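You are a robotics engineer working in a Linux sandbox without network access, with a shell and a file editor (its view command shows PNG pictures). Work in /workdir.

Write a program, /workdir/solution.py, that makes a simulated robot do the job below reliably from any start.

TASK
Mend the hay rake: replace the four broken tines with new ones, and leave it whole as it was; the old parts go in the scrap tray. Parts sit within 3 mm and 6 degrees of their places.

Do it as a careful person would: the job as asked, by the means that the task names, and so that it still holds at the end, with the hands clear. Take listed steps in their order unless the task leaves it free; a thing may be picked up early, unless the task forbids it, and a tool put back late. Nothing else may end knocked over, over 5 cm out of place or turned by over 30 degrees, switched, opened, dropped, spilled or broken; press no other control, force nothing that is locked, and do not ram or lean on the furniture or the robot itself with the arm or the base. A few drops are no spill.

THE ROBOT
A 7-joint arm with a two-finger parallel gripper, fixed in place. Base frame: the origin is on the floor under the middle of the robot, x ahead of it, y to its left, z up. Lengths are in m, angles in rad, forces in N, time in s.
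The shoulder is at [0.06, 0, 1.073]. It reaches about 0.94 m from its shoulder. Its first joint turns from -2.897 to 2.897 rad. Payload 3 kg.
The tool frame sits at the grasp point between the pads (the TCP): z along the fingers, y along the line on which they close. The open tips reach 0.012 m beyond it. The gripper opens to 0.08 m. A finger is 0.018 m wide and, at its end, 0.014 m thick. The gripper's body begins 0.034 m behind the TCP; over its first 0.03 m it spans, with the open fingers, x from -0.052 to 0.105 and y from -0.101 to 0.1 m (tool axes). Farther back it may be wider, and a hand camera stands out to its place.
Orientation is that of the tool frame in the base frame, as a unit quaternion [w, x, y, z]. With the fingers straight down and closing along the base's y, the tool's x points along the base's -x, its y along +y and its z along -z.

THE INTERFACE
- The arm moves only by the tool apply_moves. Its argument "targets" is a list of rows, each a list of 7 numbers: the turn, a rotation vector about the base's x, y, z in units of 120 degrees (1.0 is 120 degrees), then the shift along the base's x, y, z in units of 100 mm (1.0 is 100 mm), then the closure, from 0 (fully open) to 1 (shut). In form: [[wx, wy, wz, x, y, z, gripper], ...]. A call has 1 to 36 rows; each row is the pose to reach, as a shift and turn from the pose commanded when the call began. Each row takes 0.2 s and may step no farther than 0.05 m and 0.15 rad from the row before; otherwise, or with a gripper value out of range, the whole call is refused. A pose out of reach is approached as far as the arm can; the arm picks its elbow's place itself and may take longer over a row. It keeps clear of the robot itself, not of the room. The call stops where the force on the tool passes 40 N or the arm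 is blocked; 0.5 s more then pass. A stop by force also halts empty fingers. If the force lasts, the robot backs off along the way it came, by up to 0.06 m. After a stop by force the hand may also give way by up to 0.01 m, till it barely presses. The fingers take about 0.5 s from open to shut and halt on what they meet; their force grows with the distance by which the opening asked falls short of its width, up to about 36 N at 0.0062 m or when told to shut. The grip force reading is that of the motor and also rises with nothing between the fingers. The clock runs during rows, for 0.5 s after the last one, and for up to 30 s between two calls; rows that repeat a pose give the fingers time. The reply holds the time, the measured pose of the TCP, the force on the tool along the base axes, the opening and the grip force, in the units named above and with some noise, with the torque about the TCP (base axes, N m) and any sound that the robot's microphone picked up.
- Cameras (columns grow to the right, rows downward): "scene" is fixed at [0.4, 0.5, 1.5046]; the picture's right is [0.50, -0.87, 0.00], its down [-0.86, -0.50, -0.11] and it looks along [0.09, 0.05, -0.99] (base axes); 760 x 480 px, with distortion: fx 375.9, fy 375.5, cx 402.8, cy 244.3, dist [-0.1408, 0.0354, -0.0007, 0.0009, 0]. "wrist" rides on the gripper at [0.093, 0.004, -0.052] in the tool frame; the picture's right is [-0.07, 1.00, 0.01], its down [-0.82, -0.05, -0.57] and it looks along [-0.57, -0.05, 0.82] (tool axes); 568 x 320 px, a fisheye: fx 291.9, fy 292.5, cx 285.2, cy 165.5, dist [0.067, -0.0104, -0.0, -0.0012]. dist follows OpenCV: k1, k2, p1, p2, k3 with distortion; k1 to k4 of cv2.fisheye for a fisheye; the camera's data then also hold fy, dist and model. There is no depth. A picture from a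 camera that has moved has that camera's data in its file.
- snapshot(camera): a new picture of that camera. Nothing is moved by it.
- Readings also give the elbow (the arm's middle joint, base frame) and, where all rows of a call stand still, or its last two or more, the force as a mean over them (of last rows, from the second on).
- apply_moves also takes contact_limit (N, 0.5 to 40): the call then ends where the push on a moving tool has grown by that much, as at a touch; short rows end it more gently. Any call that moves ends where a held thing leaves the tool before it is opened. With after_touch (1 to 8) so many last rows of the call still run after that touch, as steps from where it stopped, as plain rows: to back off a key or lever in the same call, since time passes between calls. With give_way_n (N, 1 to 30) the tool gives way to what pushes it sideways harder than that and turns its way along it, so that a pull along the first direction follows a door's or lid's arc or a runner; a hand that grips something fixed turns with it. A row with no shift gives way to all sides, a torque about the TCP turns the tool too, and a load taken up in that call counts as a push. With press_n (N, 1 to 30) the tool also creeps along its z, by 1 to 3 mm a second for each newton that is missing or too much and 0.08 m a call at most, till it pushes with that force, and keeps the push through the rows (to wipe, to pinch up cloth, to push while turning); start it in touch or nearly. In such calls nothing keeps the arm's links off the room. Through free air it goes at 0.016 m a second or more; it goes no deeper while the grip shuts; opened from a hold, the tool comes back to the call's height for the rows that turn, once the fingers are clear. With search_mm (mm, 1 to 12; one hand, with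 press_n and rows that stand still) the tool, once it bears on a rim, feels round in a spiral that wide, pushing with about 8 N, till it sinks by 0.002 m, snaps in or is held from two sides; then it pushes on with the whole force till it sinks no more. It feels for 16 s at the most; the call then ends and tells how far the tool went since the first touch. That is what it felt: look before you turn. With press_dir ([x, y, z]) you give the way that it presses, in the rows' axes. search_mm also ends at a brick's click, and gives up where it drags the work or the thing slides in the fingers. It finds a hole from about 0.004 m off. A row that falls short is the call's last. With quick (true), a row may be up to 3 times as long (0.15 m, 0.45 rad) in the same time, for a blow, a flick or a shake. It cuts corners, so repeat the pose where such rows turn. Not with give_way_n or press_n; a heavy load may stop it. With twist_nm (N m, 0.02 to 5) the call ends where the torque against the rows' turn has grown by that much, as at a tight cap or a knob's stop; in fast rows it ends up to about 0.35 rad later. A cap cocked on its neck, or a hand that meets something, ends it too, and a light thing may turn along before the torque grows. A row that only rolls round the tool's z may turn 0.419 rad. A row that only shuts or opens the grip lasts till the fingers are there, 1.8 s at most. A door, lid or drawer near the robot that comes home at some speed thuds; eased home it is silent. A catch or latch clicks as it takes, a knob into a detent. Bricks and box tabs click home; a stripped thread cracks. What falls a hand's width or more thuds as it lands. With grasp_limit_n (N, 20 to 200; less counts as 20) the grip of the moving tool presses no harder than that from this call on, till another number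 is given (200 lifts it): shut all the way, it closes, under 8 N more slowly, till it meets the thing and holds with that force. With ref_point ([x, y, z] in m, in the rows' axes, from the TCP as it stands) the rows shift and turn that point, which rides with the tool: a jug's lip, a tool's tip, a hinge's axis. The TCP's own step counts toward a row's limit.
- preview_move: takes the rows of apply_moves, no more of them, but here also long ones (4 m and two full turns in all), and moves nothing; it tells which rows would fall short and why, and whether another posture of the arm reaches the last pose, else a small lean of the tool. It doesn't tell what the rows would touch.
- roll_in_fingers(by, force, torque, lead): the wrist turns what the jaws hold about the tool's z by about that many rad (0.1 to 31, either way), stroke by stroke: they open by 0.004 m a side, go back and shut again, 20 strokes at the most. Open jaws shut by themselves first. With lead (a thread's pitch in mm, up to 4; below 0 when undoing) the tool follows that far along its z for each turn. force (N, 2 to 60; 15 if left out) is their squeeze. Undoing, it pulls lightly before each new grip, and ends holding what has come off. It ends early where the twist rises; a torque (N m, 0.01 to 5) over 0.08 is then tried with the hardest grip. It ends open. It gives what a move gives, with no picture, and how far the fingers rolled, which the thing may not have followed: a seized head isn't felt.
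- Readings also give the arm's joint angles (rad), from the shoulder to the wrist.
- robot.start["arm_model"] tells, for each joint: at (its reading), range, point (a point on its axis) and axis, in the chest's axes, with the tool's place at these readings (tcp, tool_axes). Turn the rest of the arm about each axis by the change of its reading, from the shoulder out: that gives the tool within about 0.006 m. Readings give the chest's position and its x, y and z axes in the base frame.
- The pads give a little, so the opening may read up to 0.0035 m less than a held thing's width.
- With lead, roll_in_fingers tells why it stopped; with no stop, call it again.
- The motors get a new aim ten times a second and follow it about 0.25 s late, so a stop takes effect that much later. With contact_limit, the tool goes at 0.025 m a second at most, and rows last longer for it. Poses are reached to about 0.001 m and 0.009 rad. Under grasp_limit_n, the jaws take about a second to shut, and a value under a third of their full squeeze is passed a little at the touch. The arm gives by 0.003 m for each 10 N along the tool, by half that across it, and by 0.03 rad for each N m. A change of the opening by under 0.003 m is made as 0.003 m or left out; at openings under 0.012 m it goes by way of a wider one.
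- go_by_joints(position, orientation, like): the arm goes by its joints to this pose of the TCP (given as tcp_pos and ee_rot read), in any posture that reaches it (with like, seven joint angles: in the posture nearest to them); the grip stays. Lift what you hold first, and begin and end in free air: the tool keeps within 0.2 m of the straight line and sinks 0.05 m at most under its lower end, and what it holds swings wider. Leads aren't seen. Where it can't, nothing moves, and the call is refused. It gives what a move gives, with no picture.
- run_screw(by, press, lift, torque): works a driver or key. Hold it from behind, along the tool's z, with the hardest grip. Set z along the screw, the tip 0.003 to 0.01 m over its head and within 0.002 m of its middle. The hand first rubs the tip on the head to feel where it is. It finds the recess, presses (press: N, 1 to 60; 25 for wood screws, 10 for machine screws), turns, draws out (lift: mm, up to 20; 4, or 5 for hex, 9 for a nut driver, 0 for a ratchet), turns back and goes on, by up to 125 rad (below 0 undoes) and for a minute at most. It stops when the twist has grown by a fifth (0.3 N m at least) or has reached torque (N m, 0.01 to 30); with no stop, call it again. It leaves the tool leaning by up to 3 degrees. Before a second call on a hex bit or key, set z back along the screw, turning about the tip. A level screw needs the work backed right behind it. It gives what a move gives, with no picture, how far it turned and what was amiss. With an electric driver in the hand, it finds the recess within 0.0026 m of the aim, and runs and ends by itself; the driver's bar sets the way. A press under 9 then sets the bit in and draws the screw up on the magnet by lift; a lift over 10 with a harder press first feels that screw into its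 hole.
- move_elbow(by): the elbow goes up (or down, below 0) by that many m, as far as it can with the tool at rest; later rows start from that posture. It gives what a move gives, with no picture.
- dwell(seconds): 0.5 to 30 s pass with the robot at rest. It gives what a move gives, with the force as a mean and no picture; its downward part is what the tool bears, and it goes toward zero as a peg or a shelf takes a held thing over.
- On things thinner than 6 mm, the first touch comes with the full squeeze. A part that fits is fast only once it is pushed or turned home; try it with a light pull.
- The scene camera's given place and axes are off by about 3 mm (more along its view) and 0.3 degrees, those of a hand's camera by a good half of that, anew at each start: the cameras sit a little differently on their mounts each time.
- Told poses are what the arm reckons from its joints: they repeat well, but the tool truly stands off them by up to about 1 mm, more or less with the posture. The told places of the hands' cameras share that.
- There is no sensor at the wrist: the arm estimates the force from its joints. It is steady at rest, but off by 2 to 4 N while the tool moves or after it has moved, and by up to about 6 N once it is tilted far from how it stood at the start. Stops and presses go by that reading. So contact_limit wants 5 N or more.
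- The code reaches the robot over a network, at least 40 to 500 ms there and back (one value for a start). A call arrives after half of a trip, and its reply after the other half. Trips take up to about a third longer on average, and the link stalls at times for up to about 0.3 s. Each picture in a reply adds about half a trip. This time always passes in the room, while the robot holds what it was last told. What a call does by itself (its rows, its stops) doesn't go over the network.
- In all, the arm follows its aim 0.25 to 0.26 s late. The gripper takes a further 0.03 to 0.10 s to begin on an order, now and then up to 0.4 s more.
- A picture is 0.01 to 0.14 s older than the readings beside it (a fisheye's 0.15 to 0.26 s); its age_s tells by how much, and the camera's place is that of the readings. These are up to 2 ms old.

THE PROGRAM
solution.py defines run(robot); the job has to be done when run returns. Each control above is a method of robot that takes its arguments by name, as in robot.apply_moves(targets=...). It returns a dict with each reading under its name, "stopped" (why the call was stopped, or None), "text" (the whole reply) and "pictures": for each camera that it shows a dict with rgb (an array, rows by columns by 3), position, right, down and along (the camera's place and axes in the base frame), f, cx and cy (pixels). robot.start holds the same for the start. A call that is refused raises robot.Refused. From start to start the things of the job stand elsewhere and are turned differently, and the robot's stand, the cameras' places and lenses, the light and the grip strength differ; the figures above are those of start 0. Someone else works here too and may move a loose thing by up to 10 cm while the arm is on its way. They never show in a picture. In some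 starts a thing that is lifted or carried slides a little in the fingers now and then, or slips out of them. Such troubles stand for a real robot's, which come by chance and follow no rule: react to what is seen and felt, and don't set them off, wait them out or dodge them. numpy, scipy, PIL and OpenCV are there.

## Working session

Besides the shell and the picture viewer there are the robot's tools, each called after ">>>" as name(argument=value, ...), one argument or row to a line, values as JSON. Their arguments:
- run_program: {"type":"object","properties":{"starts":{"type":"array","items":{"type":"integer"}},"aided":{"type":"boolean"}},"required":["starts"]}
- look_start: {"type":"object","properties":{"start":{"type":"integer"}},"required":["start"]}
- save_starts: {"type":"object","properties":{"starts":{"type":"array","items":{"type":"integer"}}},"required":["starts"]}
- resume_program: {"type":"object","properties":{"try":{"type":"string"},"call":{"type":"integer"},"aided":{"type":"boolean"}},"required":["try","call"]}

Start 0 reads:
clock: 0.0
tcp_pos: [0.4561, 0.1812, 1.0166]
ee_rot: [0.0, 0.0, 1.0, 0.0]
contact_force: [0.0, 0.0, 0.0]
ft_torque: [0.0, 0.0, 0.0]
width: 0.0801
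finger_force: 0.0
joint angles: [0.414, -0.265, 0.016, 2.513, 0.005, 0.894, 0.426]
elbow: [0.056, -0.0001, 1.4001]
chest position: [-0.0, -0.0001, 1.0731]
chest axes: [[1.0, 0.0, 0.0], [0.0, 1.0, 0.0], [0.0, 0.0, 1.0]]
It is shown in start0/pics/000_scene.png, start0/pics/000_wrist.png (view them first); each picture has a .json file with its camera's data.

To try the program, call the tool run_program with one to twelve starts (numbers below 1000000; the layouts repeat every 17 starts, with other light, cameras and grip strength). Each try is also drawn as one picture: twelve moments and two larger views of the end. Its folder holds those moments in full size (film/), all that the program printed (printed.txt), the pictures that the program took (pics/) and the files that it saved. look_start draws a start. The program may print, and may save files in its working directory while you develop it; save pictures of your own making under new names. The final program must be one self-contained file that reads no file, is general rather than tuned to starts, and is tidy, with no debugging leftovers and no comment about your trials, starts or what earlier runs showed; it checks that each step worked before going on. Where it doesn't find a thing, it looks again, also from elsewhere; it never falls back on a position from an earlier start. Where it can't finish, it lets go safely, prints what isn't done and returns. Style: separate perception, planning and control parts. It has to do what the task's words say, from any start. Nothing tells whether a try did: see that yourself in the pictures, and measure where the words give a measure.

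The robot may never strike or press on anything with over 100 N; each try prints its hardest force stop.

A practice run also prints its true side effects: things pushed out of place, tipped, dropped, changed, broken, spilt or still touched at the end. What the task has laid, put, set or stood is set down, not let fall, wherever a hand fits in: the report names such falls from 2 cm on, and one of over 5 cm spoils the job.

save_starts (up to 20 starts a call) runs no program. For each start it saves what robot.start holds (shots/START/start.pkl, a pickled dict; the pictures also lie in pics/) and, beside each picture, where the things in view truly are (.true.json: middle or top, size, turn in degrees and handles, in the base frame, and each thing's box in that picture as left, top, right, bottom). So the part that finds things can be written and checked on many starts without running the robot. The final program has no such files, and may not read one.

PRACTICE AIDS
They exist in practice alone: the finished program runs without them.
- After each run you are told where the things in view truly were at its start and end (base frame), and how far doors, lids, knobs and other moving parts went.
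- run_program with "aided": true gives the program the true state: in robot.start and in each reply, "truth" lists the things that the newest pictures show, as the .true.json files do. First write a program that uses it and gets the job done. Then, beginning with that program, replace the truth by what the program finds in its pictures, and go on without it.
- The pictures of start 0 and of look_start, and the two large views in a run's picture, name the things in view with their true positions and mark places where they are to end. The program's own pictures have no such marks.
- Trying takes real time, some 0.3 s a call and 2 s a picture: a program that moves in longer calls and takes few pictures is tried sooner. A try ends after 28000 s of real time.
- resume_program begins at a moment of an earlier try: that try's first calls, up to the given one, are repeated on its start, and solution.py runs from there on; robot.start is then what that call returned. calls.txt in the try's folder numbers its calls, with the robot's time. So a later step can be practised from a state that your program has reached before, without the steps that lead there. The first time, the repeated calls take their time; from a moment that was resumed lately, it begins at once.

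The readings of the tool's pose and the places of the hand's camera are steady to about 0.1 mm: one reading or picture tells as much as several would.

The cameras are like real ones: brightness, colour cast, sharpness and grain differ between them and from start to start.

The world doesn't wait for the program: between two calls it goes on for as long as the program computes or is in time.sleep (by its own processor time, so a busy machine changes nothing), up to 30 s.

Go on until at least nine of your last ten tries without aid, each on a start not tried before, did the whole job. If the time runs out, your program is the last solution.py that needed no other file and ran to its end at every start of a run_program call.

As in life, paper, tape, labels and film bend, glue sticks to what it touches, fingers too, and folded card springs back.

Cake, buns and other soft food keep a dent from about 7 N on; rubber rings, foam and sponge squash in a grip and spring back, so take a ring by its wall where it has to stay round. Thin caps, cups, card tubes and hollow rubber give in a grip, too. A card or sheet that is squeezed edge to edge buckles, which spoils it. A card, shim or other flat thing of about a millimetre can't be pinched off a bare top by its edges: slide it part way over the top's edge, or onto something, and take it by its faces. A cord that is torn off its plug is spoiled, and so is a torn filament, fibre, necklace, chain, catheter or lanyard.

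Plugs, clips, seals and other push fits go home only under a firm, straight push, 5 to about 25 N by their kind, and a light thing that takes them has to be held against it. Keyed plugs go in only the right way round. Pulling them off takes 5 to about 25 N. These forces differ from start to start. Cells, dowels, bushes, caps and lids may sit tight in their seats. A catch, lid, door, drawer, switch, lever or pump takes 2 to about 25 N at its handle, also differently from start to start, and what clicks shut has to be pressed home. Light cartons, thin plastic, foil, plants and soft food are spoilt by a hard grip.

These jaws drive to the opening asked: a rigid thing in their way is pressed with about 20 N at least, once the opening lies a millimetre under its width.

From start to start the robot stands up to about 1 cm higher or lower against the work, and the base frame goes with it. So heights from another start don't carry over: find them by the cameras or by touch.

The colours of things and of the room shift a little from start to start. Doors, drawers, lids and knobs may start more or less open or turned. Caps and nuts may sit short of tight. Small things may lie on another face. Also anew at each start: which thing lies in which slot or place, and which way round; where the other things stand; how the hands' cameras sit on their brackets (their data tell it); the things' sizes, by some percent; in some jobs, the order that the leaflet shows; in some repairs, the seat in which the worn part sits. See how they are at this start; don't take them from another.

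View /workdir/start0/pics/000_scene.png

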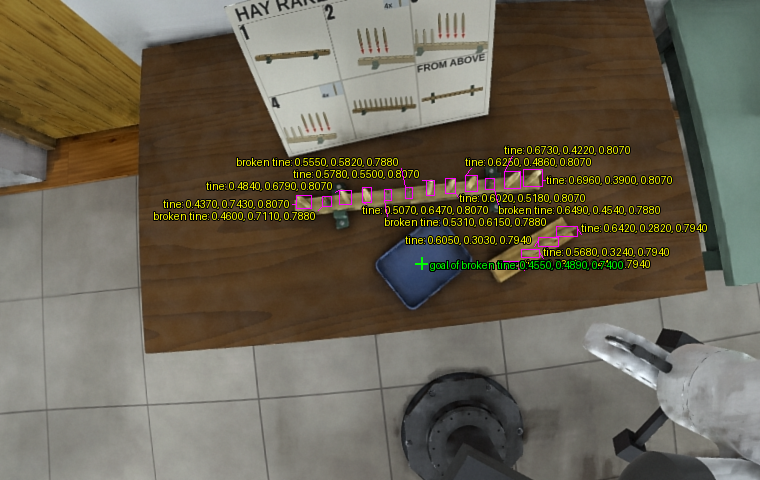

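View /workdir/start0/pics/000_wrist.png

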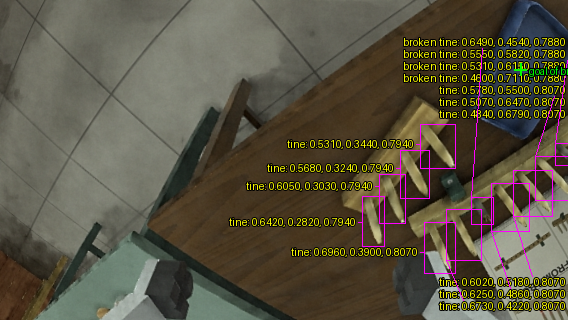

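```bash
cd /workdir; ls -laR . | head -50; cat start0/pics/*.json; nproc; free -g; python3 -c "import cv2,scipy,numpy;print(cv2.__version__,scipy.__version__,numpy.__version__)"
```

```text
.:
total 16
drwxr-xr-x  4 agent agent 4096 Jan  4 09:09 .
drwxr-xr-x 22 root  root  4096 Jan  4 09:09 ..
drwxr-xr-x  2 agent agent 4096 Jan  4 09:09 pics
drwxr-xr-x  3 agent agent 4096 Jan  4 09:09 start0

./pics:
total 8
drwxr-xr-x 2 agent agent 4096 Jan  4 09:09 .
drwxr-xr-x 4 agent agent 4096 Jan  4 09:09 ..

./start0:
total 12
drwxr-xr-x 3 agent agent 4096 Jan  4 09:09 .
drwxr-xr-x 4 agent agent 4096 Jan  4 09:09 ..
drwxr-xr-x 2 agent agent 4096 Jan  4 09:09 pics

./start0/pics:
total 740
drwxr-xr-x 2 agent agent   4096 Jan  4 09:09 .
drwxr-xr-x 3 agent agent   4096 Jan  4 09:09 ..
-rw-r--r-- 1 agent agent    271 Jan  1  1970 000_scene.json
-rw-r--r-- 1 agent agent 460377 Jan  1  1970 000_scene.png
-rw-r--r-- 1 agent agent    273 Jan  1  1970 000_wrist.json
-rw-r--r-- 1 agent agent 276169 Jan  1  1970 000_wrist.png
{"position": [0.4, 0.5, 1.5046], "right": [0.4979, -0.8672, 0.0], "down": [-0.8624, -0.4952, -0.1051], "along": [0.0911, 0.0523, -0.9945], "f": 375.9, "cx": 402.8, "cy": 244.3, "fy": 375.5, "dist": [-0.1408, 0.0354, -0.0007, 0.0009, 0], "model": "radial", "age_s": 0.042}{"position": [0.3625, 0.1855, 1.0697], "right": [0.0669, 0.9976, -0.0159], "down": [0.817, -0.0456, 0.5748], "along": [0.5727, -0.0515, -0.8182], "f": 291.9, "cx": 285.2, "cy": 165.5, "fy": 292.5, "dist": [0.067, -0.0104, -0.0, -0.0012], "model": "fisheye", "age_s": 0.188}2
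               total        used        free      shared  buff/cache   available
Mem:               3           0           3           0           0           3
Swap:              0           0           0
4.12.0 1.16.1 2.3.5
```

>>> save_starts(
  starts=[0,1,2,3,4,5,6,7,8,9,10,11,12,13,14,15,16],
)

```text
shots/0: start.pkl, pics/000_scene.true.json, pics/000_wrist.true.json
shots/1: start.pkl, pics/000_scene.true.json, pics/000_wrist.true.json
shots/2: start.pkl, pics/000_scene.true.json, pics/000_wrist.true.json
shots/3: start.pkl, pics/000_scene.true.json, pics/000_wrist.true.json
shots/4: start.pkl, pics/000_scene.true.json, pics/000_wrist.true.json
shots/5: start.pkl, pics/000_scene.true.json, pics/000_wrist.true.json
shots/6: start.pkl, pics/000_scene.true.json, pics/000_wrist.true.json
shots/7: start.pkl, pics/000_scene.true.json, pics/000_wrist.true.json
shots/8: start.pkl, pics/000_scene.true.json, pics/000_wrist.true.json
shots/9: start.pkl, pics/000_scene.true.json, pics/000_wrist.true.json
shots/10: start.pkl, pics/000_scene.true.json, pics/000_wrist.true.json
shots/11: start.pkl, pics/000_scene.true.json, pics/000_wrist.true.json
shots/12: start.pkl, pics/000_scene.true.json, pics/000_wrist.true.json
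shots/13: start.pkl, pics/000_scene.true.json, pics/000_wrist.true.json
shots/14: start.pkl, pics/000_scene.true.json, pics/000_wrist.true.json
shots/15: start.pkl, pics/000_scene.true.json, pics/000_wrist.true.json
shots/16: start.pkl, pics/000_scene.true.json, pics/000_wrist.true.json
```

>>> look_start(
  start=1,
)

```text
clock: 0.0
tcp_pos: [0.1372, 0.382, 1.009]
ee_rot: [0.0, 0.001, 1.0, 0.0]
contact_force: [0.0, 0.0, 0.0]
ft_torque: [0.0, 0.0, 0.0]
width: 0.0801
finger_force: 0.1
joint angles: [1.361, -0.4, 0.009, 2.66, 0.005, 0.883, 1.368]
elbow: [0.0492, -0.046, 1.396]
chest position: [0.0001, 0.0002, 1.073]
chest axes: [[1.0, 0.0001, 0.0], [-0.0001, 1.0, 0.0], [0.0, 0.0, 1.0]]
pictures: runs/002_start1/pics/000_scene.png, runs/002_start1/pics/000_wrist.png
```

```bash
cd /workdir; ls -R shots/0; python3 -c "
import json,pickle
d=json.load(open('shots/0/pics/000_scene.true.json'))
print(type(d))
for k in (d if isinstance(d,list) else d.items()): print(k)
s=pickle.load(open('shots/0/start.pkl','rb'))
for k,v in s.items():
    if k!='pictures': print(k,v)
for c,p in s['pictures'].items():
    print(c,{k:(v if k!='rgb' else v.shape) for k,v in p.items()})
"
```

```text
shots/0:
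pics
start.pkl

shots/0/pics:
000_scene.json
000_scene.png
000_scene.true.json
000_wrist.json
000_wrist.png
000_wrist.true.json
<class 'dict'>
('time_s', 0.0)
('things', [{'name': 'tine', 'centre': [0.437, 0.743, 0.807], 'size': [0.012, 0.012, 0.1], 'yaw': -54.0, 'tilt': 0, 'foot_top_z': [0.757, 0.858], 'box': [296, 195, 311, 208]}, {'name': 'tine', 'centre': [0.531, 0.344, 0.794], 'size': [0.012, 0.012, 0.1], 'yaw': 27.0, 'tilt': 0, 'foot_top_z': [0.744, 0.844], 'box': [503, 261, 520, 268]}, {'name': 'tine', 'centre': [0.484, 0.679, 0.807], 'size': [0.012, 0.012, 0.1], 'yaw': -54.0, 'tilt': 0, 'foot_top_z': [0.757, 0.858], 'box': [339, 190, 351, 204]}, {'name': 'tine', 'centre': [0.507, 0.647, 0.807], 'size': [0.012, 0.012, 0.1], 'yaw': -54.0, 'tilt': 0, 'foot_top_z': [0.757, 0.858], 'box': [362, 187, 371, 202]}, {'name': 'tine', 'centre': [0.568, 0.324, 0.794], 'size': [0.012, 0.012, 0.1], 'yaw': 33.0, 'tilt': 0, 'foot_top_z': [0.744, 0.844], 'box': [521, 249, 539, 257]}, {'name': 'tine', 'centre': [0.605, 0.303, 0.794], 'size': [0.012, 0.012, 0.1], 'yaw': 0.0, 'tilt': 0, 'foot_top_z': [0.744, 0.844], 'box': [538, 237, 558, 246]}, {'name': 'tine', 'centre': [0.578, 0.55, 0.807], 'size': [0.012, 0.012, 0.1], 'yaw': -54.0, 'tilt': 0, 'foot_top_z': [0.757, 0.858], 'box': [426, 180, 434, 195]}, {'name': 'tine', 'centre': [0.602, 0.518, 0.807], 'size': [0.012, 0.012, 0.1], 'yaw': -54.0, 'tilt': 0, 'foot_top_z': [0.757, 0.858], 'box': [445, 178, 455, 193]}, {'name': 'tine', 'centre': [0.625, 0.486, 0.807], 'size': [0.012, 0.012, 0.1], 'yaw': -54.0, 'tilt': 0, 'foot_top_z': [0.757, 0.858], 'box': [465, 175, 477, 191]}, {'name': 'tine', 'centre': [0.642, 0.282, 0.794], 'size': [0.012, 0.012, 0.1], 'yaw': -30.0, 'tilt': 0, 'foot_top_z': [0.744, 0.844], 'box': [556, 226, 577, 236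]}, {'name': 'tine', 'centre': [0.673, 0.422, 0.807], 'size': [0.012, 0.012, 0.1], 'yaw': -54.0, 'tilt': 0, 'foot_top_z': [0.757, 0.858], 'box': [504, 171, 520, 188]}, {'name': 'tine', 'centre': [0.696, 0.39, 0.807], 'size': [0.012, 0.012, 0.1], 'yaw': -54.0, 'tilt': 0, 'foot_top_z': [0.757, 0.858], 'box': [523, 169, 542, 186]}, {'name': 'broken tine', 'centre': [0.46, 0.711, 0.788], 'size': [0.012, 0.012, 0.062], 'yaw': -54.0, 'tilt': 0, 'foot_top_z': [0.757, 0.819], 'box': [322, 196, 331, 206]}, {'name': 'broken tine', 'centre': [0.531, 0.615, 0.788], 'size': [0.012, 0.012, 0.062], 'yaw': -54.0, 'tilt': 0, 'foot_top_z': [0.757, 0.819], 'box': [384, 189, 391, 200]}, {'name': 'broken tine', 'centre': [0.555, 0.582, 0.788], 'size': [0.012, 0.012, 0.062], 'yaw': -54.0, 'tilt': 0, 'foot_top_z': [0.757, 0.819], 'box': [405, 187, 412, 198]}, {'name': 'broken tine', 'centre': [0.649, 0.454, 0.788], 'size': [0.012, 0.012, 0.062], 'yaw': -54.0, 'tilt': 0, 'foot_top_z': [0.757, 0.819], 'box': [485, 178, 494, 189]}])
stopped None
text clock: 0.0
tcp_pos: [0.4561, 0.1812, 1.0166]
ee_rot: [0.0, 0.0, 1.0, 0.0]
contact_force: [0.0, 0.0, 0.0]
ft_torque: [0.0, 0.0, 0.0]
width: 0.0801
finger_force: 0.0
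joint angles: [0.414, -0.265, 0.016, 2.513, 0.005, 0.894, 0.426]
elbow: [0.056, -0.0001, 1.4001]
chest position: [-0.0, -0.0001, 1.0731]
chest axes: [[1.0, 0.0, 0.0], [0.0, 1.0, 0.0], [0.0, 0.0, 1.0]]
clock 0.0
tcp_pos [0.4561, 0.1812, 1.0166]
ee_rot [0.0, 0.0, 1.0, 0.0]
contact_force [0.0, 0.0, 0.0]
ft_torque [0.0, 0.0, 0.0]
width 0.0801
finger_force 0.0
joint angles [0.414, -0.265, 0.016, 2.513, 0.005, 0.894, 0.426]
elbow [0.056, -0.0001, 1.4001]
chest position [-0.0, -0.0001, 1.0731]
chest axes [[1.0, 0.0, 0.0], [0.0, 1.0, 0.0], [0.0, 0.0, 1.0]]
arm_model {'at': [0.41347, -0.26564, 0.01536, 2.51275, 0.00559, 0.89431, 0.42569], 'range': [[-2.86234, 2.86234], [-1.72788, 1.72788], [-2.86234, 2.86234], [0.10472, 3.03687], [-2.86234, 2.86234], [-0.57596, 3.12414], [-3.64774, 2.07694]], 'point': [[0.06, 0.0, 0.0], [0.06, 0.0, 0.0], [-0.0159, -0.0333, 0.3049], [0.0564, -0.0002, 0.3266], [0.3761, 0.145, 0.1505], [0.3761, 0.145, 0.1505], [0.4563, 0.1813, 0.0435]], 'axis': [[0.0, 0.0, 1.0], [-0.4018, 0.9157, 0.0], [-0.2403, -0.1055, 0.9649], [-0.4154, 0.9096, -0.004], [0.7104, 0.3216, -0.626], [-0.4122, 0.9111, 0.0003], [0.0, 0.0003, -1.0]], 'slides': [False, False, False, False, False, False, False], 'tcp': [0.4563, 0.1814, -0.0565], 'tool_axes': [[-1.0, 0.0008, 0.0], [0.0008, 1.0, 0.0003], [0.0, 0.0003, -1.0]]}
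scene {'position': array([0.4   , 0.5   , 1.5046]), 'right': array([ 0.4979, -0.8672,  0.    ]), 'down': array([-0.8624, -0.4952, -0.1051]), 'along': array([ 0.0911,  0.0523, -0.9945]), 'f': 375.9, 'cx': 402.8, 'cy': 244.3, 'fy': 375.5, 'dist': array([-0.1408,  0.0354, -0.0007,  0.0009,  0.    ]), 'model': 'radial', 'age_s': 0.042, 'rgb': (480, 760, 3)}
wrist {'position': array([0.3625, 0.1855, 1.0697]), 'right': array([ 0.0669,  0.9976, -0.0159]), 'down': array([ 0.817 , -0.0456,  0.5748]), 'along': array([ 0.5727, -0.0515, -0.8182]), 'f': 291.9, 'cx': 285.2, 'cy': 165.5, 'fy': 292.5, 'dist': array([ 0.067 , -0.0104, -0.    , -0.0012]), 'model': 'fisheye', 'age_s': 0.188, 'rgb': (320, 568, 3)}
```

View /workdir/runs/002_start1/pics/000_scene.png

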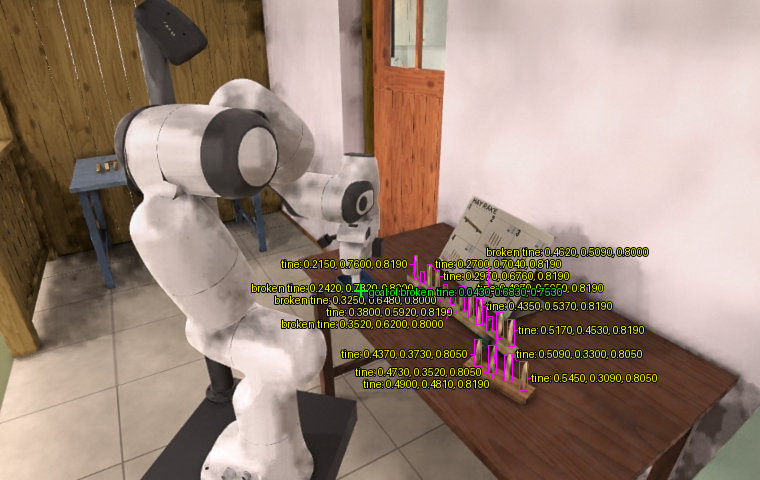

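View /workdir/runs/002_start1/pics/000_wrist.png

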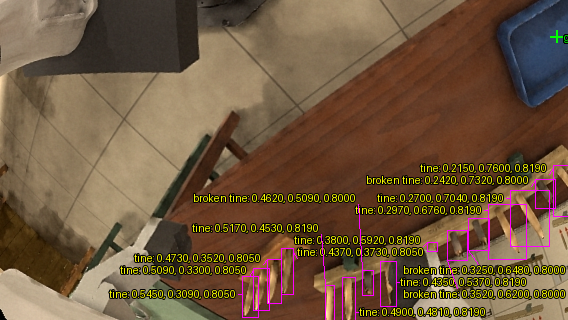

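```bash
cd /workdir; mkdir -p v; cat > mont.py <<'E'
import pickle,numpy as np,cv2,sys
from PIL import Image
def mont(ims,cols):
    h=max(i.shape[0] for i in ims);w=max(i.shape[1] for i in ims)
    rows=(len(ims)+cols-1)//cols
    o=np.zeros((rows*h,cols*w,3),np.uint8)
    for k,i in enumerate(ims):
        o[k//cols*h:k//cols*h+i.shape[0],k%cols*w:k%cols*w+i.shape[1]]=i
    return o
if __name__=='__main__':
    S=[pickle.load(open(f'shots/{i}/start.pkl','rb')) for i in range(17)]
    def lab(im,t):
        im=im.copy();cv2.putText(im,str(t),(5,25),0,0.9,(255,255,0),2);return im
    for j in range(3):
        Image.fromarray(mont([lab(S[i]['pictures']['scene']['rgb'],i) for i in range(j*6,min(17,j*6+6))],2)).save(f'v/sc{j}.png')
    for j in range(2):
        Image.fromarray(mont([lab(S[i]['pictures']['wrist']['rgb'],i) for i in range(j*9,min(17,j*9+9))],3)).save(f'v/wr{j}.png')
E
python3 mont.py; python3 -c "
import json,pickle,numpy as np
for i in range(17):
    s=pickle.load(open(f'shots/{i}/start.pkl','rb'))
    T={}
    for c in ('scene','wrist'):
        for t in json.load(open(f'shots/{i}/pics/000_{c}.true.json'))['things']: T[tuple(t['centre'])]=t
    p=s['pictures']['scene'];w=s['pictures']['wrist']
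    print(i,s['tcp_pos'],s['ee_rot'],p['position'],p['along'],p['f'],p['rgb'].shape,p['model'],w['f'],w['rgb'].shape,w['model'],np.round(w['position']-s['tcp_pos'],3),w['along'])
    import collections
    print('   ',collections.Counter((t['name'],tuple(t['size']),tuple(t['foot_top_z']),t['tilt']) for t in T.values()))
    print('   ',[ (t['name'][0],t['centre'][:2]) for t in sorted(T.values(),key=lambda t:(t['foot_top_z'][0],t['centre'][0]))])
"
```

```text
0 [0.4561, 0.1812, 1.0166] [0.0, 0.0, 1.0, 0.0] [0.4    0.5    1.5046] [ 0.0911  0.0523 -0.9945] 375.9 (480, 760, 3) radial 291.9 (320, 568, 3) fisheye [-0.094  0.004  0.053] [ 0.5727 -0.0515 -0.8182]
    Counter({('tine', (0.012, 0.012, 0.1), (0.757, 0.858), 0): 8, ('tine', (0.012, 0.012, 0.1), (0.744, 0.844), 0): 4, ('broken tine', (0.012, 0.012, 0.062), (0.757, 0.819), 0): 4})
    [('t', [0.531, 0.344]), ('t', [0.568, 0.324]), ('t', [0.605, 0.303]), ('t', [0.642, 0.282]), ('t', [0.437, 0.743]), ('b', [0.46, 0.711]), ('t', [0.484, 0.679]), ('t', [0.507, 0.647]), ('b', [0.531, 0.615]), ('b', [0.555, 0.582]), ('t', [0.578, 0.55]), ('t', [0.602, 0.518]), ('t', [0.625, 0.486]), ('b', [0.649, 0.454]), ('t', [0.673, 0.422]), ('t', [0.696, 0.39])]
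1 [0.1372, 0.382, 1.009] [0.0, 0.001, 1.0, 0.0] [ 0.4    -0.5     1.5165] [-0.2054  0.8788 -0.4308] 428.8 (480, 760, 3) radial 289.9 (320, 568, 3) fisheye [-0.09   0.002  0.054] [ 0.5631 -0.0648 -0.8238]
    Counter({('tine', (0.012, 0.012, 0.099), (0.769, 0.868), 0): 8, ('tine', (0.012, 0.012, 0.099), (0.756, 0.855), 0): 4, ('broken tine', (0.012, 0.012, 0.061), (0.769, 0.83), 0): 4})
    [('t', [0.437, 0.373]), ('t', [0.473, 0.352]), ('t', [0.509, 0.33]), ('t', [0.545, 0.309]), ('t', [0.215, 0.76]), ('b', [0.242, 0.732]), ('t', [0.27, 0.704]), ('t', [0.297, 0.676]), ('b', [0.325, 0.648]), ('b', [0.352, 0.62]), ('t', [0.38, 0.592]), ('t', [0.407, 0.565]), ('t', [0.435, 0.537]), ('b', [0.462, 0.509]), ('t', [0.49, 0.481]), ('t', [0.517, 0.453])]
2 [0.5111, 0.1921, 1.0157] [0.0, -0.001, 1.0, 0.0] [0.05   0.65   1.3597] [ 0.1893 -0.6229 -0.759 ] 340.2 (480, 760, 3) radial 267.7 (320, 568, 3) fisheye [-0.094 -0.003  0.054] [ 0.6171 -0.0582 -0.7847]
    Counter({('tine', (0.012, 0.012, 0.104), (0.771, 0.876), 0): 8, ('tine', (0.012, 0.012, 0.104), (0.757, 0.862), 0): 4, ('broken tine', (0.012, 0.012, 0.064), (0.771, 0.835), 0): 4})
    [('t', [0.438, 0.321]), ('t', [0.456, 0.28]), ('t', [0.474, 0.24]), ('t', [0.492, 0.199]), ('t', [0.395, 0.677]), ('b', [0.416, 0.642]), ('t', [0.437, 0.606]), ('t', [0.459, 0.57]), ('b', [0.48, 0.535]), ('b', [0.501, 0.499]), ('t', [0.522, 0.464]), ('t', [0.543, 0.428]), ('t', [0.564, 0.393]), ('b', [0.586, 0.357]), ('t', [0.607, 0.322]), ('t', [0.628, 0.286])]
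3 [0.0681, 0.4521, 1.0073] [0.0, 0.001, 1.0, 0.0] [0.4    0.65   1.3524] [-0.223  -0.4783 -0.8494] 384.3 (480, 760, 3) radial 273.1 (320, 568, 3) fisheye [-0.09   0.     0.049] [ 0.6227 -0.0489 -0.781 ]
    Counter({('tine', (0.011, 0.011, 0.098), (0.765, 0.863), 0): 8, ('tine', (0.011, 0.011, 0.098), (0.752, 0.85), 0): 4, ('broken tine', (0.011, 0.011, 0.06), (0.765, 0.825), 0): 4})
    [('t', [0.364, 0.332]), ('t', [0.383, 0.295]), ('t', [0.401, 0.257]), ('t', [0.419, 0.22]), ('t', [0.189, 0.732]), ('b', [0.216, 0.705]), ('t', [0.243, 0.677]), ('t', [0.27, 0.649]), ('b', [0.297, 0.621]), ('b', [0.324, 0.593]), ('t', [0.351, 0.565]), ('t', [0.378, 0.537]), ('t', [0.405, 0.51]), ('b', [0.432, 0.482]), ('t', [0.459, 0.454]), ('t', [0.486, 0.426])]
4 [0.4043, 0.2072, 1.0809] [0.001, -0.001, 1.0, 0.0] [0.22   0.5    1.5042] [ 0.0849 -0.008  -0.9964] 413.3 (480, 760, 3) radial 300.8 (320, 568, 3) fisheye [-0.089  0.003  0.053] [ 0.5195 -0.0154 -0.8544]
    Counter({('tine', (0.012, 0.012, 0.102), (0.756, 0.858), 0): 8, ('tine', (0.012, 0.012, 0.102), (0.743, 0.845), 0): 4, ('broken tine', (0.012, 0.012, 0.062), (0.756, 0.819), 0): 4})
    [('t', [0.446, 0.432]), ('t', [0.459, 0.39]), ('t', [0.471, 0.349]), ('t', [0.483, 0.308]), ('t', [0.317, 0.79]), ('b', [0.343, 0.759]), ('t', [0.368, 0.727]), ('t', [0.393, 0.696]), ('b', [0.418, 0.664]), ('b', [0.443, 0.633]), ('t', [0.469, 0.601]), ('t', [0.494, 0.57]), ('t', [0.519, 0.538]), ('b', [0.544, 0.507]), ('t', [0.569, 0.475]), ('t', [0.595, 0.444])]
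5 [-0.0193, 0.463, 1.0301] [0.0, 0.0, 1.0, 0.0] [ 0.22  -0.65   1.506] [ 0.0638  0.7569 -0.6505] 436.0 (480, 760, 3) radial 294.5 (320, 568, 3) fisheye [-0.087  0.001  0.05 ] [ 4.966e-01  2.000e-04 -8.680e-01]
    Counter({('tine', (0.012, 0.012, 0.098), (0.759, 0.857), 0): 8, ('tine', (0.012, 0.012, 0.098), (0.746, 0.844), 0): 4, ('broken tine', (0.012, 0.012, 0.06), (0.759, 0.819), 0): 4})
    [('t', [0.508, 0.395]), ('t', [0.543, 0.372]), ('t', [0.578, 0.349]), ('t', [0.613, 0.326]), ('t', [0.328, 0.79]), ('b', [0.357, 0.764]), ('t', [0.385, 0.737]), ('t', [0.414, 0.711]), ('b', [0.443, 0.684]), ('b', [0.471, 0.658]), ('t', [0.5, 0.631]), ('t', [0.528, 0.605]), ('t', [0.557, 0.578]), ('b', [0.586, 0.552]), ('t', [0.614, 0.525]), ('t', [0.643, 0.499])]
6 [0.4111, 0.2914, 1.0034] [0.0, 0.0, 1.0, 0.0] [ 0.05   -0.65    1.3441] [-0.2313  0.7886 -0.5697] 321.1 (480, 760, 3) radial 290.1 (320, 568, 3) fisheye [-0.085  0.003  0.05 ] [ 0.5313  0.0421 -0.8461]
    Counter({('tine', (0.012, 0.012, 0.105), (0.756, 0.86), 0): 8, ('tine', (0.012, 0.012, 0.105), (0.742, 0.846), 0): 4, ('broken tine', (0.012, 0.012, 0.064), (0.756, 0.82), 0): 4})
    [('t', [0.497, 0.257]), ('t', [0.521, 0.219]), ('t', [0.545, 0.182]), ('t', [0.569, 0.144]), ('t', [0.418, 0.745]), ('b', [0.439, 0.709]), ('t', [0.46, 0.674]), ('t', [0.482, 0.638]), ('b', [0.503, 0.602]), ('b', [0.524, 0.566]), ('t', [0.545, 0.531]), ('t', [0.566, 0.495]), ('t', [0.587, 0.459]), ('b', [0.608, 0.423]), ('t', [0.63, 0.387]), ('t', [0.651, 0.352])]
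7 [0.3973, 0.063, 1.0582] [0.0, -0.001, 1.0, 0.0] [0.05   0.65   1.5002] [ 0.3281 -0.5015 -0.8005] 383.1 (480, 760, 3) radial 258.6 (320, 568, 3) fisheye [-0.094  0.002  0.055] [ 0.5415  0.0607 -0.8385]
    Counter({('tine', (0.012, 0.012, 0.102), (0.752, 0.854), 0): 8, ('tine', (0.012, 0.012, 0.102), (0.739, 0.84), 0): 4, ('broken tine', (0.012, 0.012, 0.062), (0.752, 0.815), 0): 4})
    [('t', [0.514, 0.208]), ('t', [0.555, 0.193]), ('t', [0.595, 0.178]), ('t', [0.635, 0.162]), ('t', [0.435, 0.655]), ('b', [0.459, 0.623]), ('t', [0.483, 0.59]), ('t', [0.507, 0.558]), ('b', [0.53, 0.525]), ('b', [0.554, 0.493]), ('t', [0.578, 0.46]), ('t', [0.602, 0.428]), ('t', [0.626, 0.395]), ('b', [0.649, 0.363]), ('t', [0.673, 0.33]), ('t', [0.697, 0.297])]
8 [0.1066, 0.3841, 1.0337] [0.0, -0.001, 1.0, 0.0] [ 0.4   -0.5    1.355] [-0.2128  0.9271 -0.3086] 392.9 (480, 760, 3) radial 270.6 (320, 568, 3) fisheye [-0.09   0.002  0.054] [ 0.5912  0.0142 -0.8064]
    Counter({('tine', (0.012, 0.012, 0.099), (0.768, 0.867), 0): 8, ('tine', (0.012, 0.012, 0.099), (0.755, 0.853), 0): 4, ('broken tine', (0.012, 0.012, 0.061), (0.768, 0.828), 0): 4})
    [('t', [0.545, 0.205]), ('t', [0.583, 0.187]), ('t', [0.621, 0.169]), ('t', [0.659, 0.151]), ('t', [0.492, 0.626]), ('b', [0.513, 0.593]), ('t', [0.534, 0.56]), ('t', [0.555, 0.526]), ('b', [0.576, 0.493]), ('b', [0.597, 0.46]), ('t', [0.618, 0.427]), ('t', [0.639, 0.394]), ('t', [0.66, 0.361]), ('b', [0.681, 0.328]), ('t', [0.702, 0.295]), ('t', [0.723, 0.262])]
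9 [-0.0008, 0.4449, 1.0466] [0.0, 0.0, 1.0, 0.001] [ 0.4    -0.65    1.4977] [ 0.1616  0.9566 -0.2426] 398.4 (480, 760, 3) radial 288.7 (320, 568, 3) fisheye [-0.092  0.003  0.055] [ 0.6313 -0.018  -0.7753]
    Counter({('tine', (0.012, 0.012, 0.099), (0.751, 0.849), 0): 8, ('tine', (0.012, 0.012, 0.099), (0.737, 0.836), 0): 4, ('broken tine', (0.012, 0.012, 0.06), (0.751, 0.811), 0): 4})
    [('t', [0.4, 0.28]), ('t', [0.44, 0.293]), ('t', [0.479, 0.307]), ('t', [0.519, 0.32]), ('t', [0.212, 0.687]), ('b', [0.243, 0.663]), ('t', [0.274, 0.639]), ('t', [0.305, 0.615]), ('b', [0.336, 0.592]), ('b', [0.367, 0.568]), ('t', [0.398, 0.544]), ('t', [0.429, 0.52]), ('t', [0.46, 0.496]), ('b', [0.491, 0.473]), ('t', [0.521, 0.449]), ('t', [0.552, 0.425])]
10 [0.3498, 0.1395, 1.0691] [0.0, 0.001, 1.0, 0.0] [ 0.4    -0.65    1.5088] [ 0.2798  0.8966 -0.3432] 408.0 (480, 760, 3) radial 265.1 (320, 568, 3) fisheye [-0.092 -0.004  0.055] [ 0.5684  0.0561 -0.8209]
    Counter({('tine', (0.012, 0.012, 0.103), (0.761, 0.863), 0): 8, ('tine', (0.012, 0.012, 0.103), (0.747, 0.85), 0): 4, ('broken tine', (0.012, 0.012, 0.063), (0.761, 0.824), 0): 4})
    [('t', [0.62, 0.235]), ('t', [0.652, 0.205]), ('t', [0.684, 0.176]), ('t', [0.716, 0.146]), ('t', [0.512, 0.618]), ('b', [0.534, 0.583]), ('t', [0.555, 0.549]), ('t', [0.577, 0.514]), ('b', [0.598, 0.479]), ('b', [0.62, 0.445]), ('t', [0.641, 0.41]), ('t', [0.662, 0.376]), ('t', [0.684, 0.341]), ('b', [0.705, 0.306]), ('t', [0.727, 0.272]), ('t', [0.748, 0.237])]
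11 [0.2013, 0.4565, 1.0017] [0.001, 0.0, 1.0, 0.0] [0.05   0.65   1.3507] [ 0.1836 -0.5708 -0.8003] 318.0 (480, 760, 3) radial 290.7 (320, 568, 3) fisheye [-0.091  0.005  0.054] [ 0.5339  0.0078 -0.8455]
    Counter({('tine', (0.012, 0.012, 0.098), (0.764, 0.862), 0): 8, ('tine', (0.012, 0.012, 0.098), (0.75, 0.849), 0): 4, ('broken tine', (0.012, 0.012, 0.06), (0.764, 0.824), 0): 4})
    [('t', [0.429, 0.444]), ('t', [0.457, 0.413]), ('t', [0.485, 0.381]), ('t', [0.513, 0.35]), ('t', [0.233, 0.738]), ('b', [0.262, 0.712]), ('t', [0.291, 0.686]), ('t', [0.321, 0.66]), ('b', [0.35, 0.634]), ('b', [0.379, 0.609]), ('t', [0.408, 0.583]), ('t', [0.437, 0.557]), ('t', [0.467, 0.531]), ('b', [0.496, 0.505]), ('t', [0.525, 0.479]), ('t', [0.554, 0.453])]
12 [0.437, 0.2105, 1.0627] [0.0, 0.0, 1.0, 0.0] [ 0.4    -0.5     1.3474] [-0.5431  0.5007 -0.674 ] 334.8 (480, 760, 3) radial 286.4 (320, 568, 3) fisheye [-0.089 -0.005  0.05 ] [ 0.5335  0.0646 -0.8433]
    Counter({('tine', (0.012, 0.012, 0.101), (0.76, 0.861), 0): 8, ('tine', (0.012, 0.012, 0.101), (0.746, 0.847), 0): 4, ('broken tine', (0.012, 0.012, 0.062), (0.76, 0.822), 0): 4})
    [('t', [0.449, 0.402]), ('t', [0.466, 0.362]), ('t', [0.483, 0.323]), ('t', [0.5, 0.283]), ('t', [0.339, 0.725]), ('b', [0.365, 0.694]), ('t', [0.391, 0.663]), ('t', [0.416, 0.632]), ('b', [0.442, 0.601]), ('b', [0.468, 0.571]), ('t', [0.493, 0.54]), ('t', [0.519, 0.509]), ('t', [0.545, 0.478]), ('b', [0.571, 0.448]), ('t', [0.596, 0.417]), ('t', [0.622, 0.386])]
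13 [0.3521, 0.3275, 1.0713] [0.0, 0.0, 1.0, 0.0] [ 0.22   -0.65    1.5111] [ 0.1393  0.695  -0.7054] 442.9 (480, 760, 3) radial 283.0 (320, 568, 3) fisheye [-0.089  0.005  0.052] [ 0.5675 -0.0486 -0.8219]
    Counter({('tine', (0.012, 0.012, 0.101), (0.763, 0.864), 0): 8, ('tine', (0.012, 0.012, 0.101), (0.75, 0.851), 0): 4, ('broken tine', (0.012, 0.012, 0.062), (0.763, 0.825), 0): 4})
    [('t', [0.458, 0.456]), ('t', [0.499, 0.444]), ('t', [0.541, 0.433]), ('t', [0.582, 0.422]), ('t', [0.131, 0.796]), ('b', [0.164, 0.775]), ('t', [0.198, 0.753]), ('t', [0.232, 0.731]), ('b', [0.266, 0.71]), ('b', [0.299, 0.688]), ('t', [0.333, 0.667]), ('t', [0.367, 0.645]), ('t', [0.401, 0.624]), ('b', [0.434, 0.602]), ('t', [0.468, 0.581]), ('t', [0.502, 0.559])]
14 [0.4352, 0.2135, 1.0621] [0.0, 0.0, 1.0, 0.0] [0.22   0.5    1.3398] [ 0.331  -0.4006 -0.8543] 336.7 (480, 760, 3) radial 295.9 (320, 568, 3) fisheye [-0.092  0.001  0.054] [ 0.5956  0.0366 -0.8025]
    Counter({('tine', (0.012, 0.012, 0.1), (0.752, 0.852), 0): 8, ('tine', (0.012, 0.012, 0.1), (0.739, 0.839), 0): 4, ('broken tine', (0.012, 0.012, 0.061), (0.752, 0.814), 0): 4})
    [('t', [0.563, 0.275]), ('t', [0.572, 0.233]), ('t', [0.581, 0.192]), ('t', [0.59, 0.15]), ('t', [0.387, 0.647]), ('b', [0.412, 0.616]), ('t', [0.437, 0.585]), ('t', [0.462, 0.554]), ('b', [0.487, 0.523]), ('b', [0.512, 0.493]), ('t', [0.537, 0.462]), ('t', [0.562, 0.431]), ('t', [0.587, 0.4]), ('b', [0.611, 0.37]), ('t', [0.636, 0.339]), ('t', [0.661, 0.308])]
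15 [0.0969, 0.4663, 1.0601] [-0.001, 0.0, 1.0, 0.0] [ 0.4    -0.5     1.3453] [-0.0195  0.7547 -0.6557] 349.3 (480, 760, 3) radial 290.5 (320, 568, 3) fisheye [-0.095  0.005  0.055] [ 0.6079 -0.0511 -0.7923]
    Counter({('tine', (0.012, 0.012, 0.099), (0.758, 0.857), 0): 8, ('tine', (0.012, 0.012, 0.099), (0.745, 0.844), 0): 4, ('broken tine', (0.012, 0.012, 0.061), (0.758, 0.819), 0): 4})
    [('t', [0.491, 0.238]), ('t', [0.516, 0.204]), ('t', [0.541, 0.171]), ('t', [0.566, 0.137]), ('t', [0.466, 0.644]), ('b', [0.486, 0.611]), ('t', [0.506, 0.577]), ('t', [0.526, 0.544]), ('b', [0.546, 0.51]), ('b', [0.567, 0.476]), ('t', [0.587, 0.443]), ('t', [0.607, 0.409]), ('t', [0.627, 0.376]), ('b', [0.647, 0.342]), ('t', [0.668, 0.308]), ('t', [0.688, 0.275])]
16 [0.3789, 0.4119, 1.0267] [0.0, 0.0, 1.0, 0.0] [ 0.4    -0.65    1.3494] [ 0.5125  0.6343 -0.5787] 340.9 (480, 760, 3) radial 282.3 (320, 568, 3) fisheye [-0.088 -0.005  0.056] [ 0.4987  0.0351 -0.866 ]
    Counter({('tine', (0.012, 0.012, 0.099), (0.762, 0.861), 0): 8, ('tine', (0.012, 0.012, 0.099), (0.749, 0.848), 0): 4, ('broken tine', (0.012, 0.012, 0.061), (0.762, 0.823), 0): 4})
    [('t', [0.359, 0.229]), ('t', [0.378, 0.192]), ('t', [0.397, 0.154]), ('t', [0.416, 0.117]), ('t', [0.385, 0.604]), ('b', [0.405, 0.57]), ('t', [0.426, 0.537]), ('t', [0.446, 0.503]), ('b', [0.466, 0.47]), ('b', [0.486, 0.436]), ('t', [0.506, 0.403]), ('t', [0.527, 0.369]), ('t', [0.547, 0.336]), ('b', [0.567, 0.302]), ('t', [0.587, 0.269]), ('t', [0.608, 0.235])]
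```

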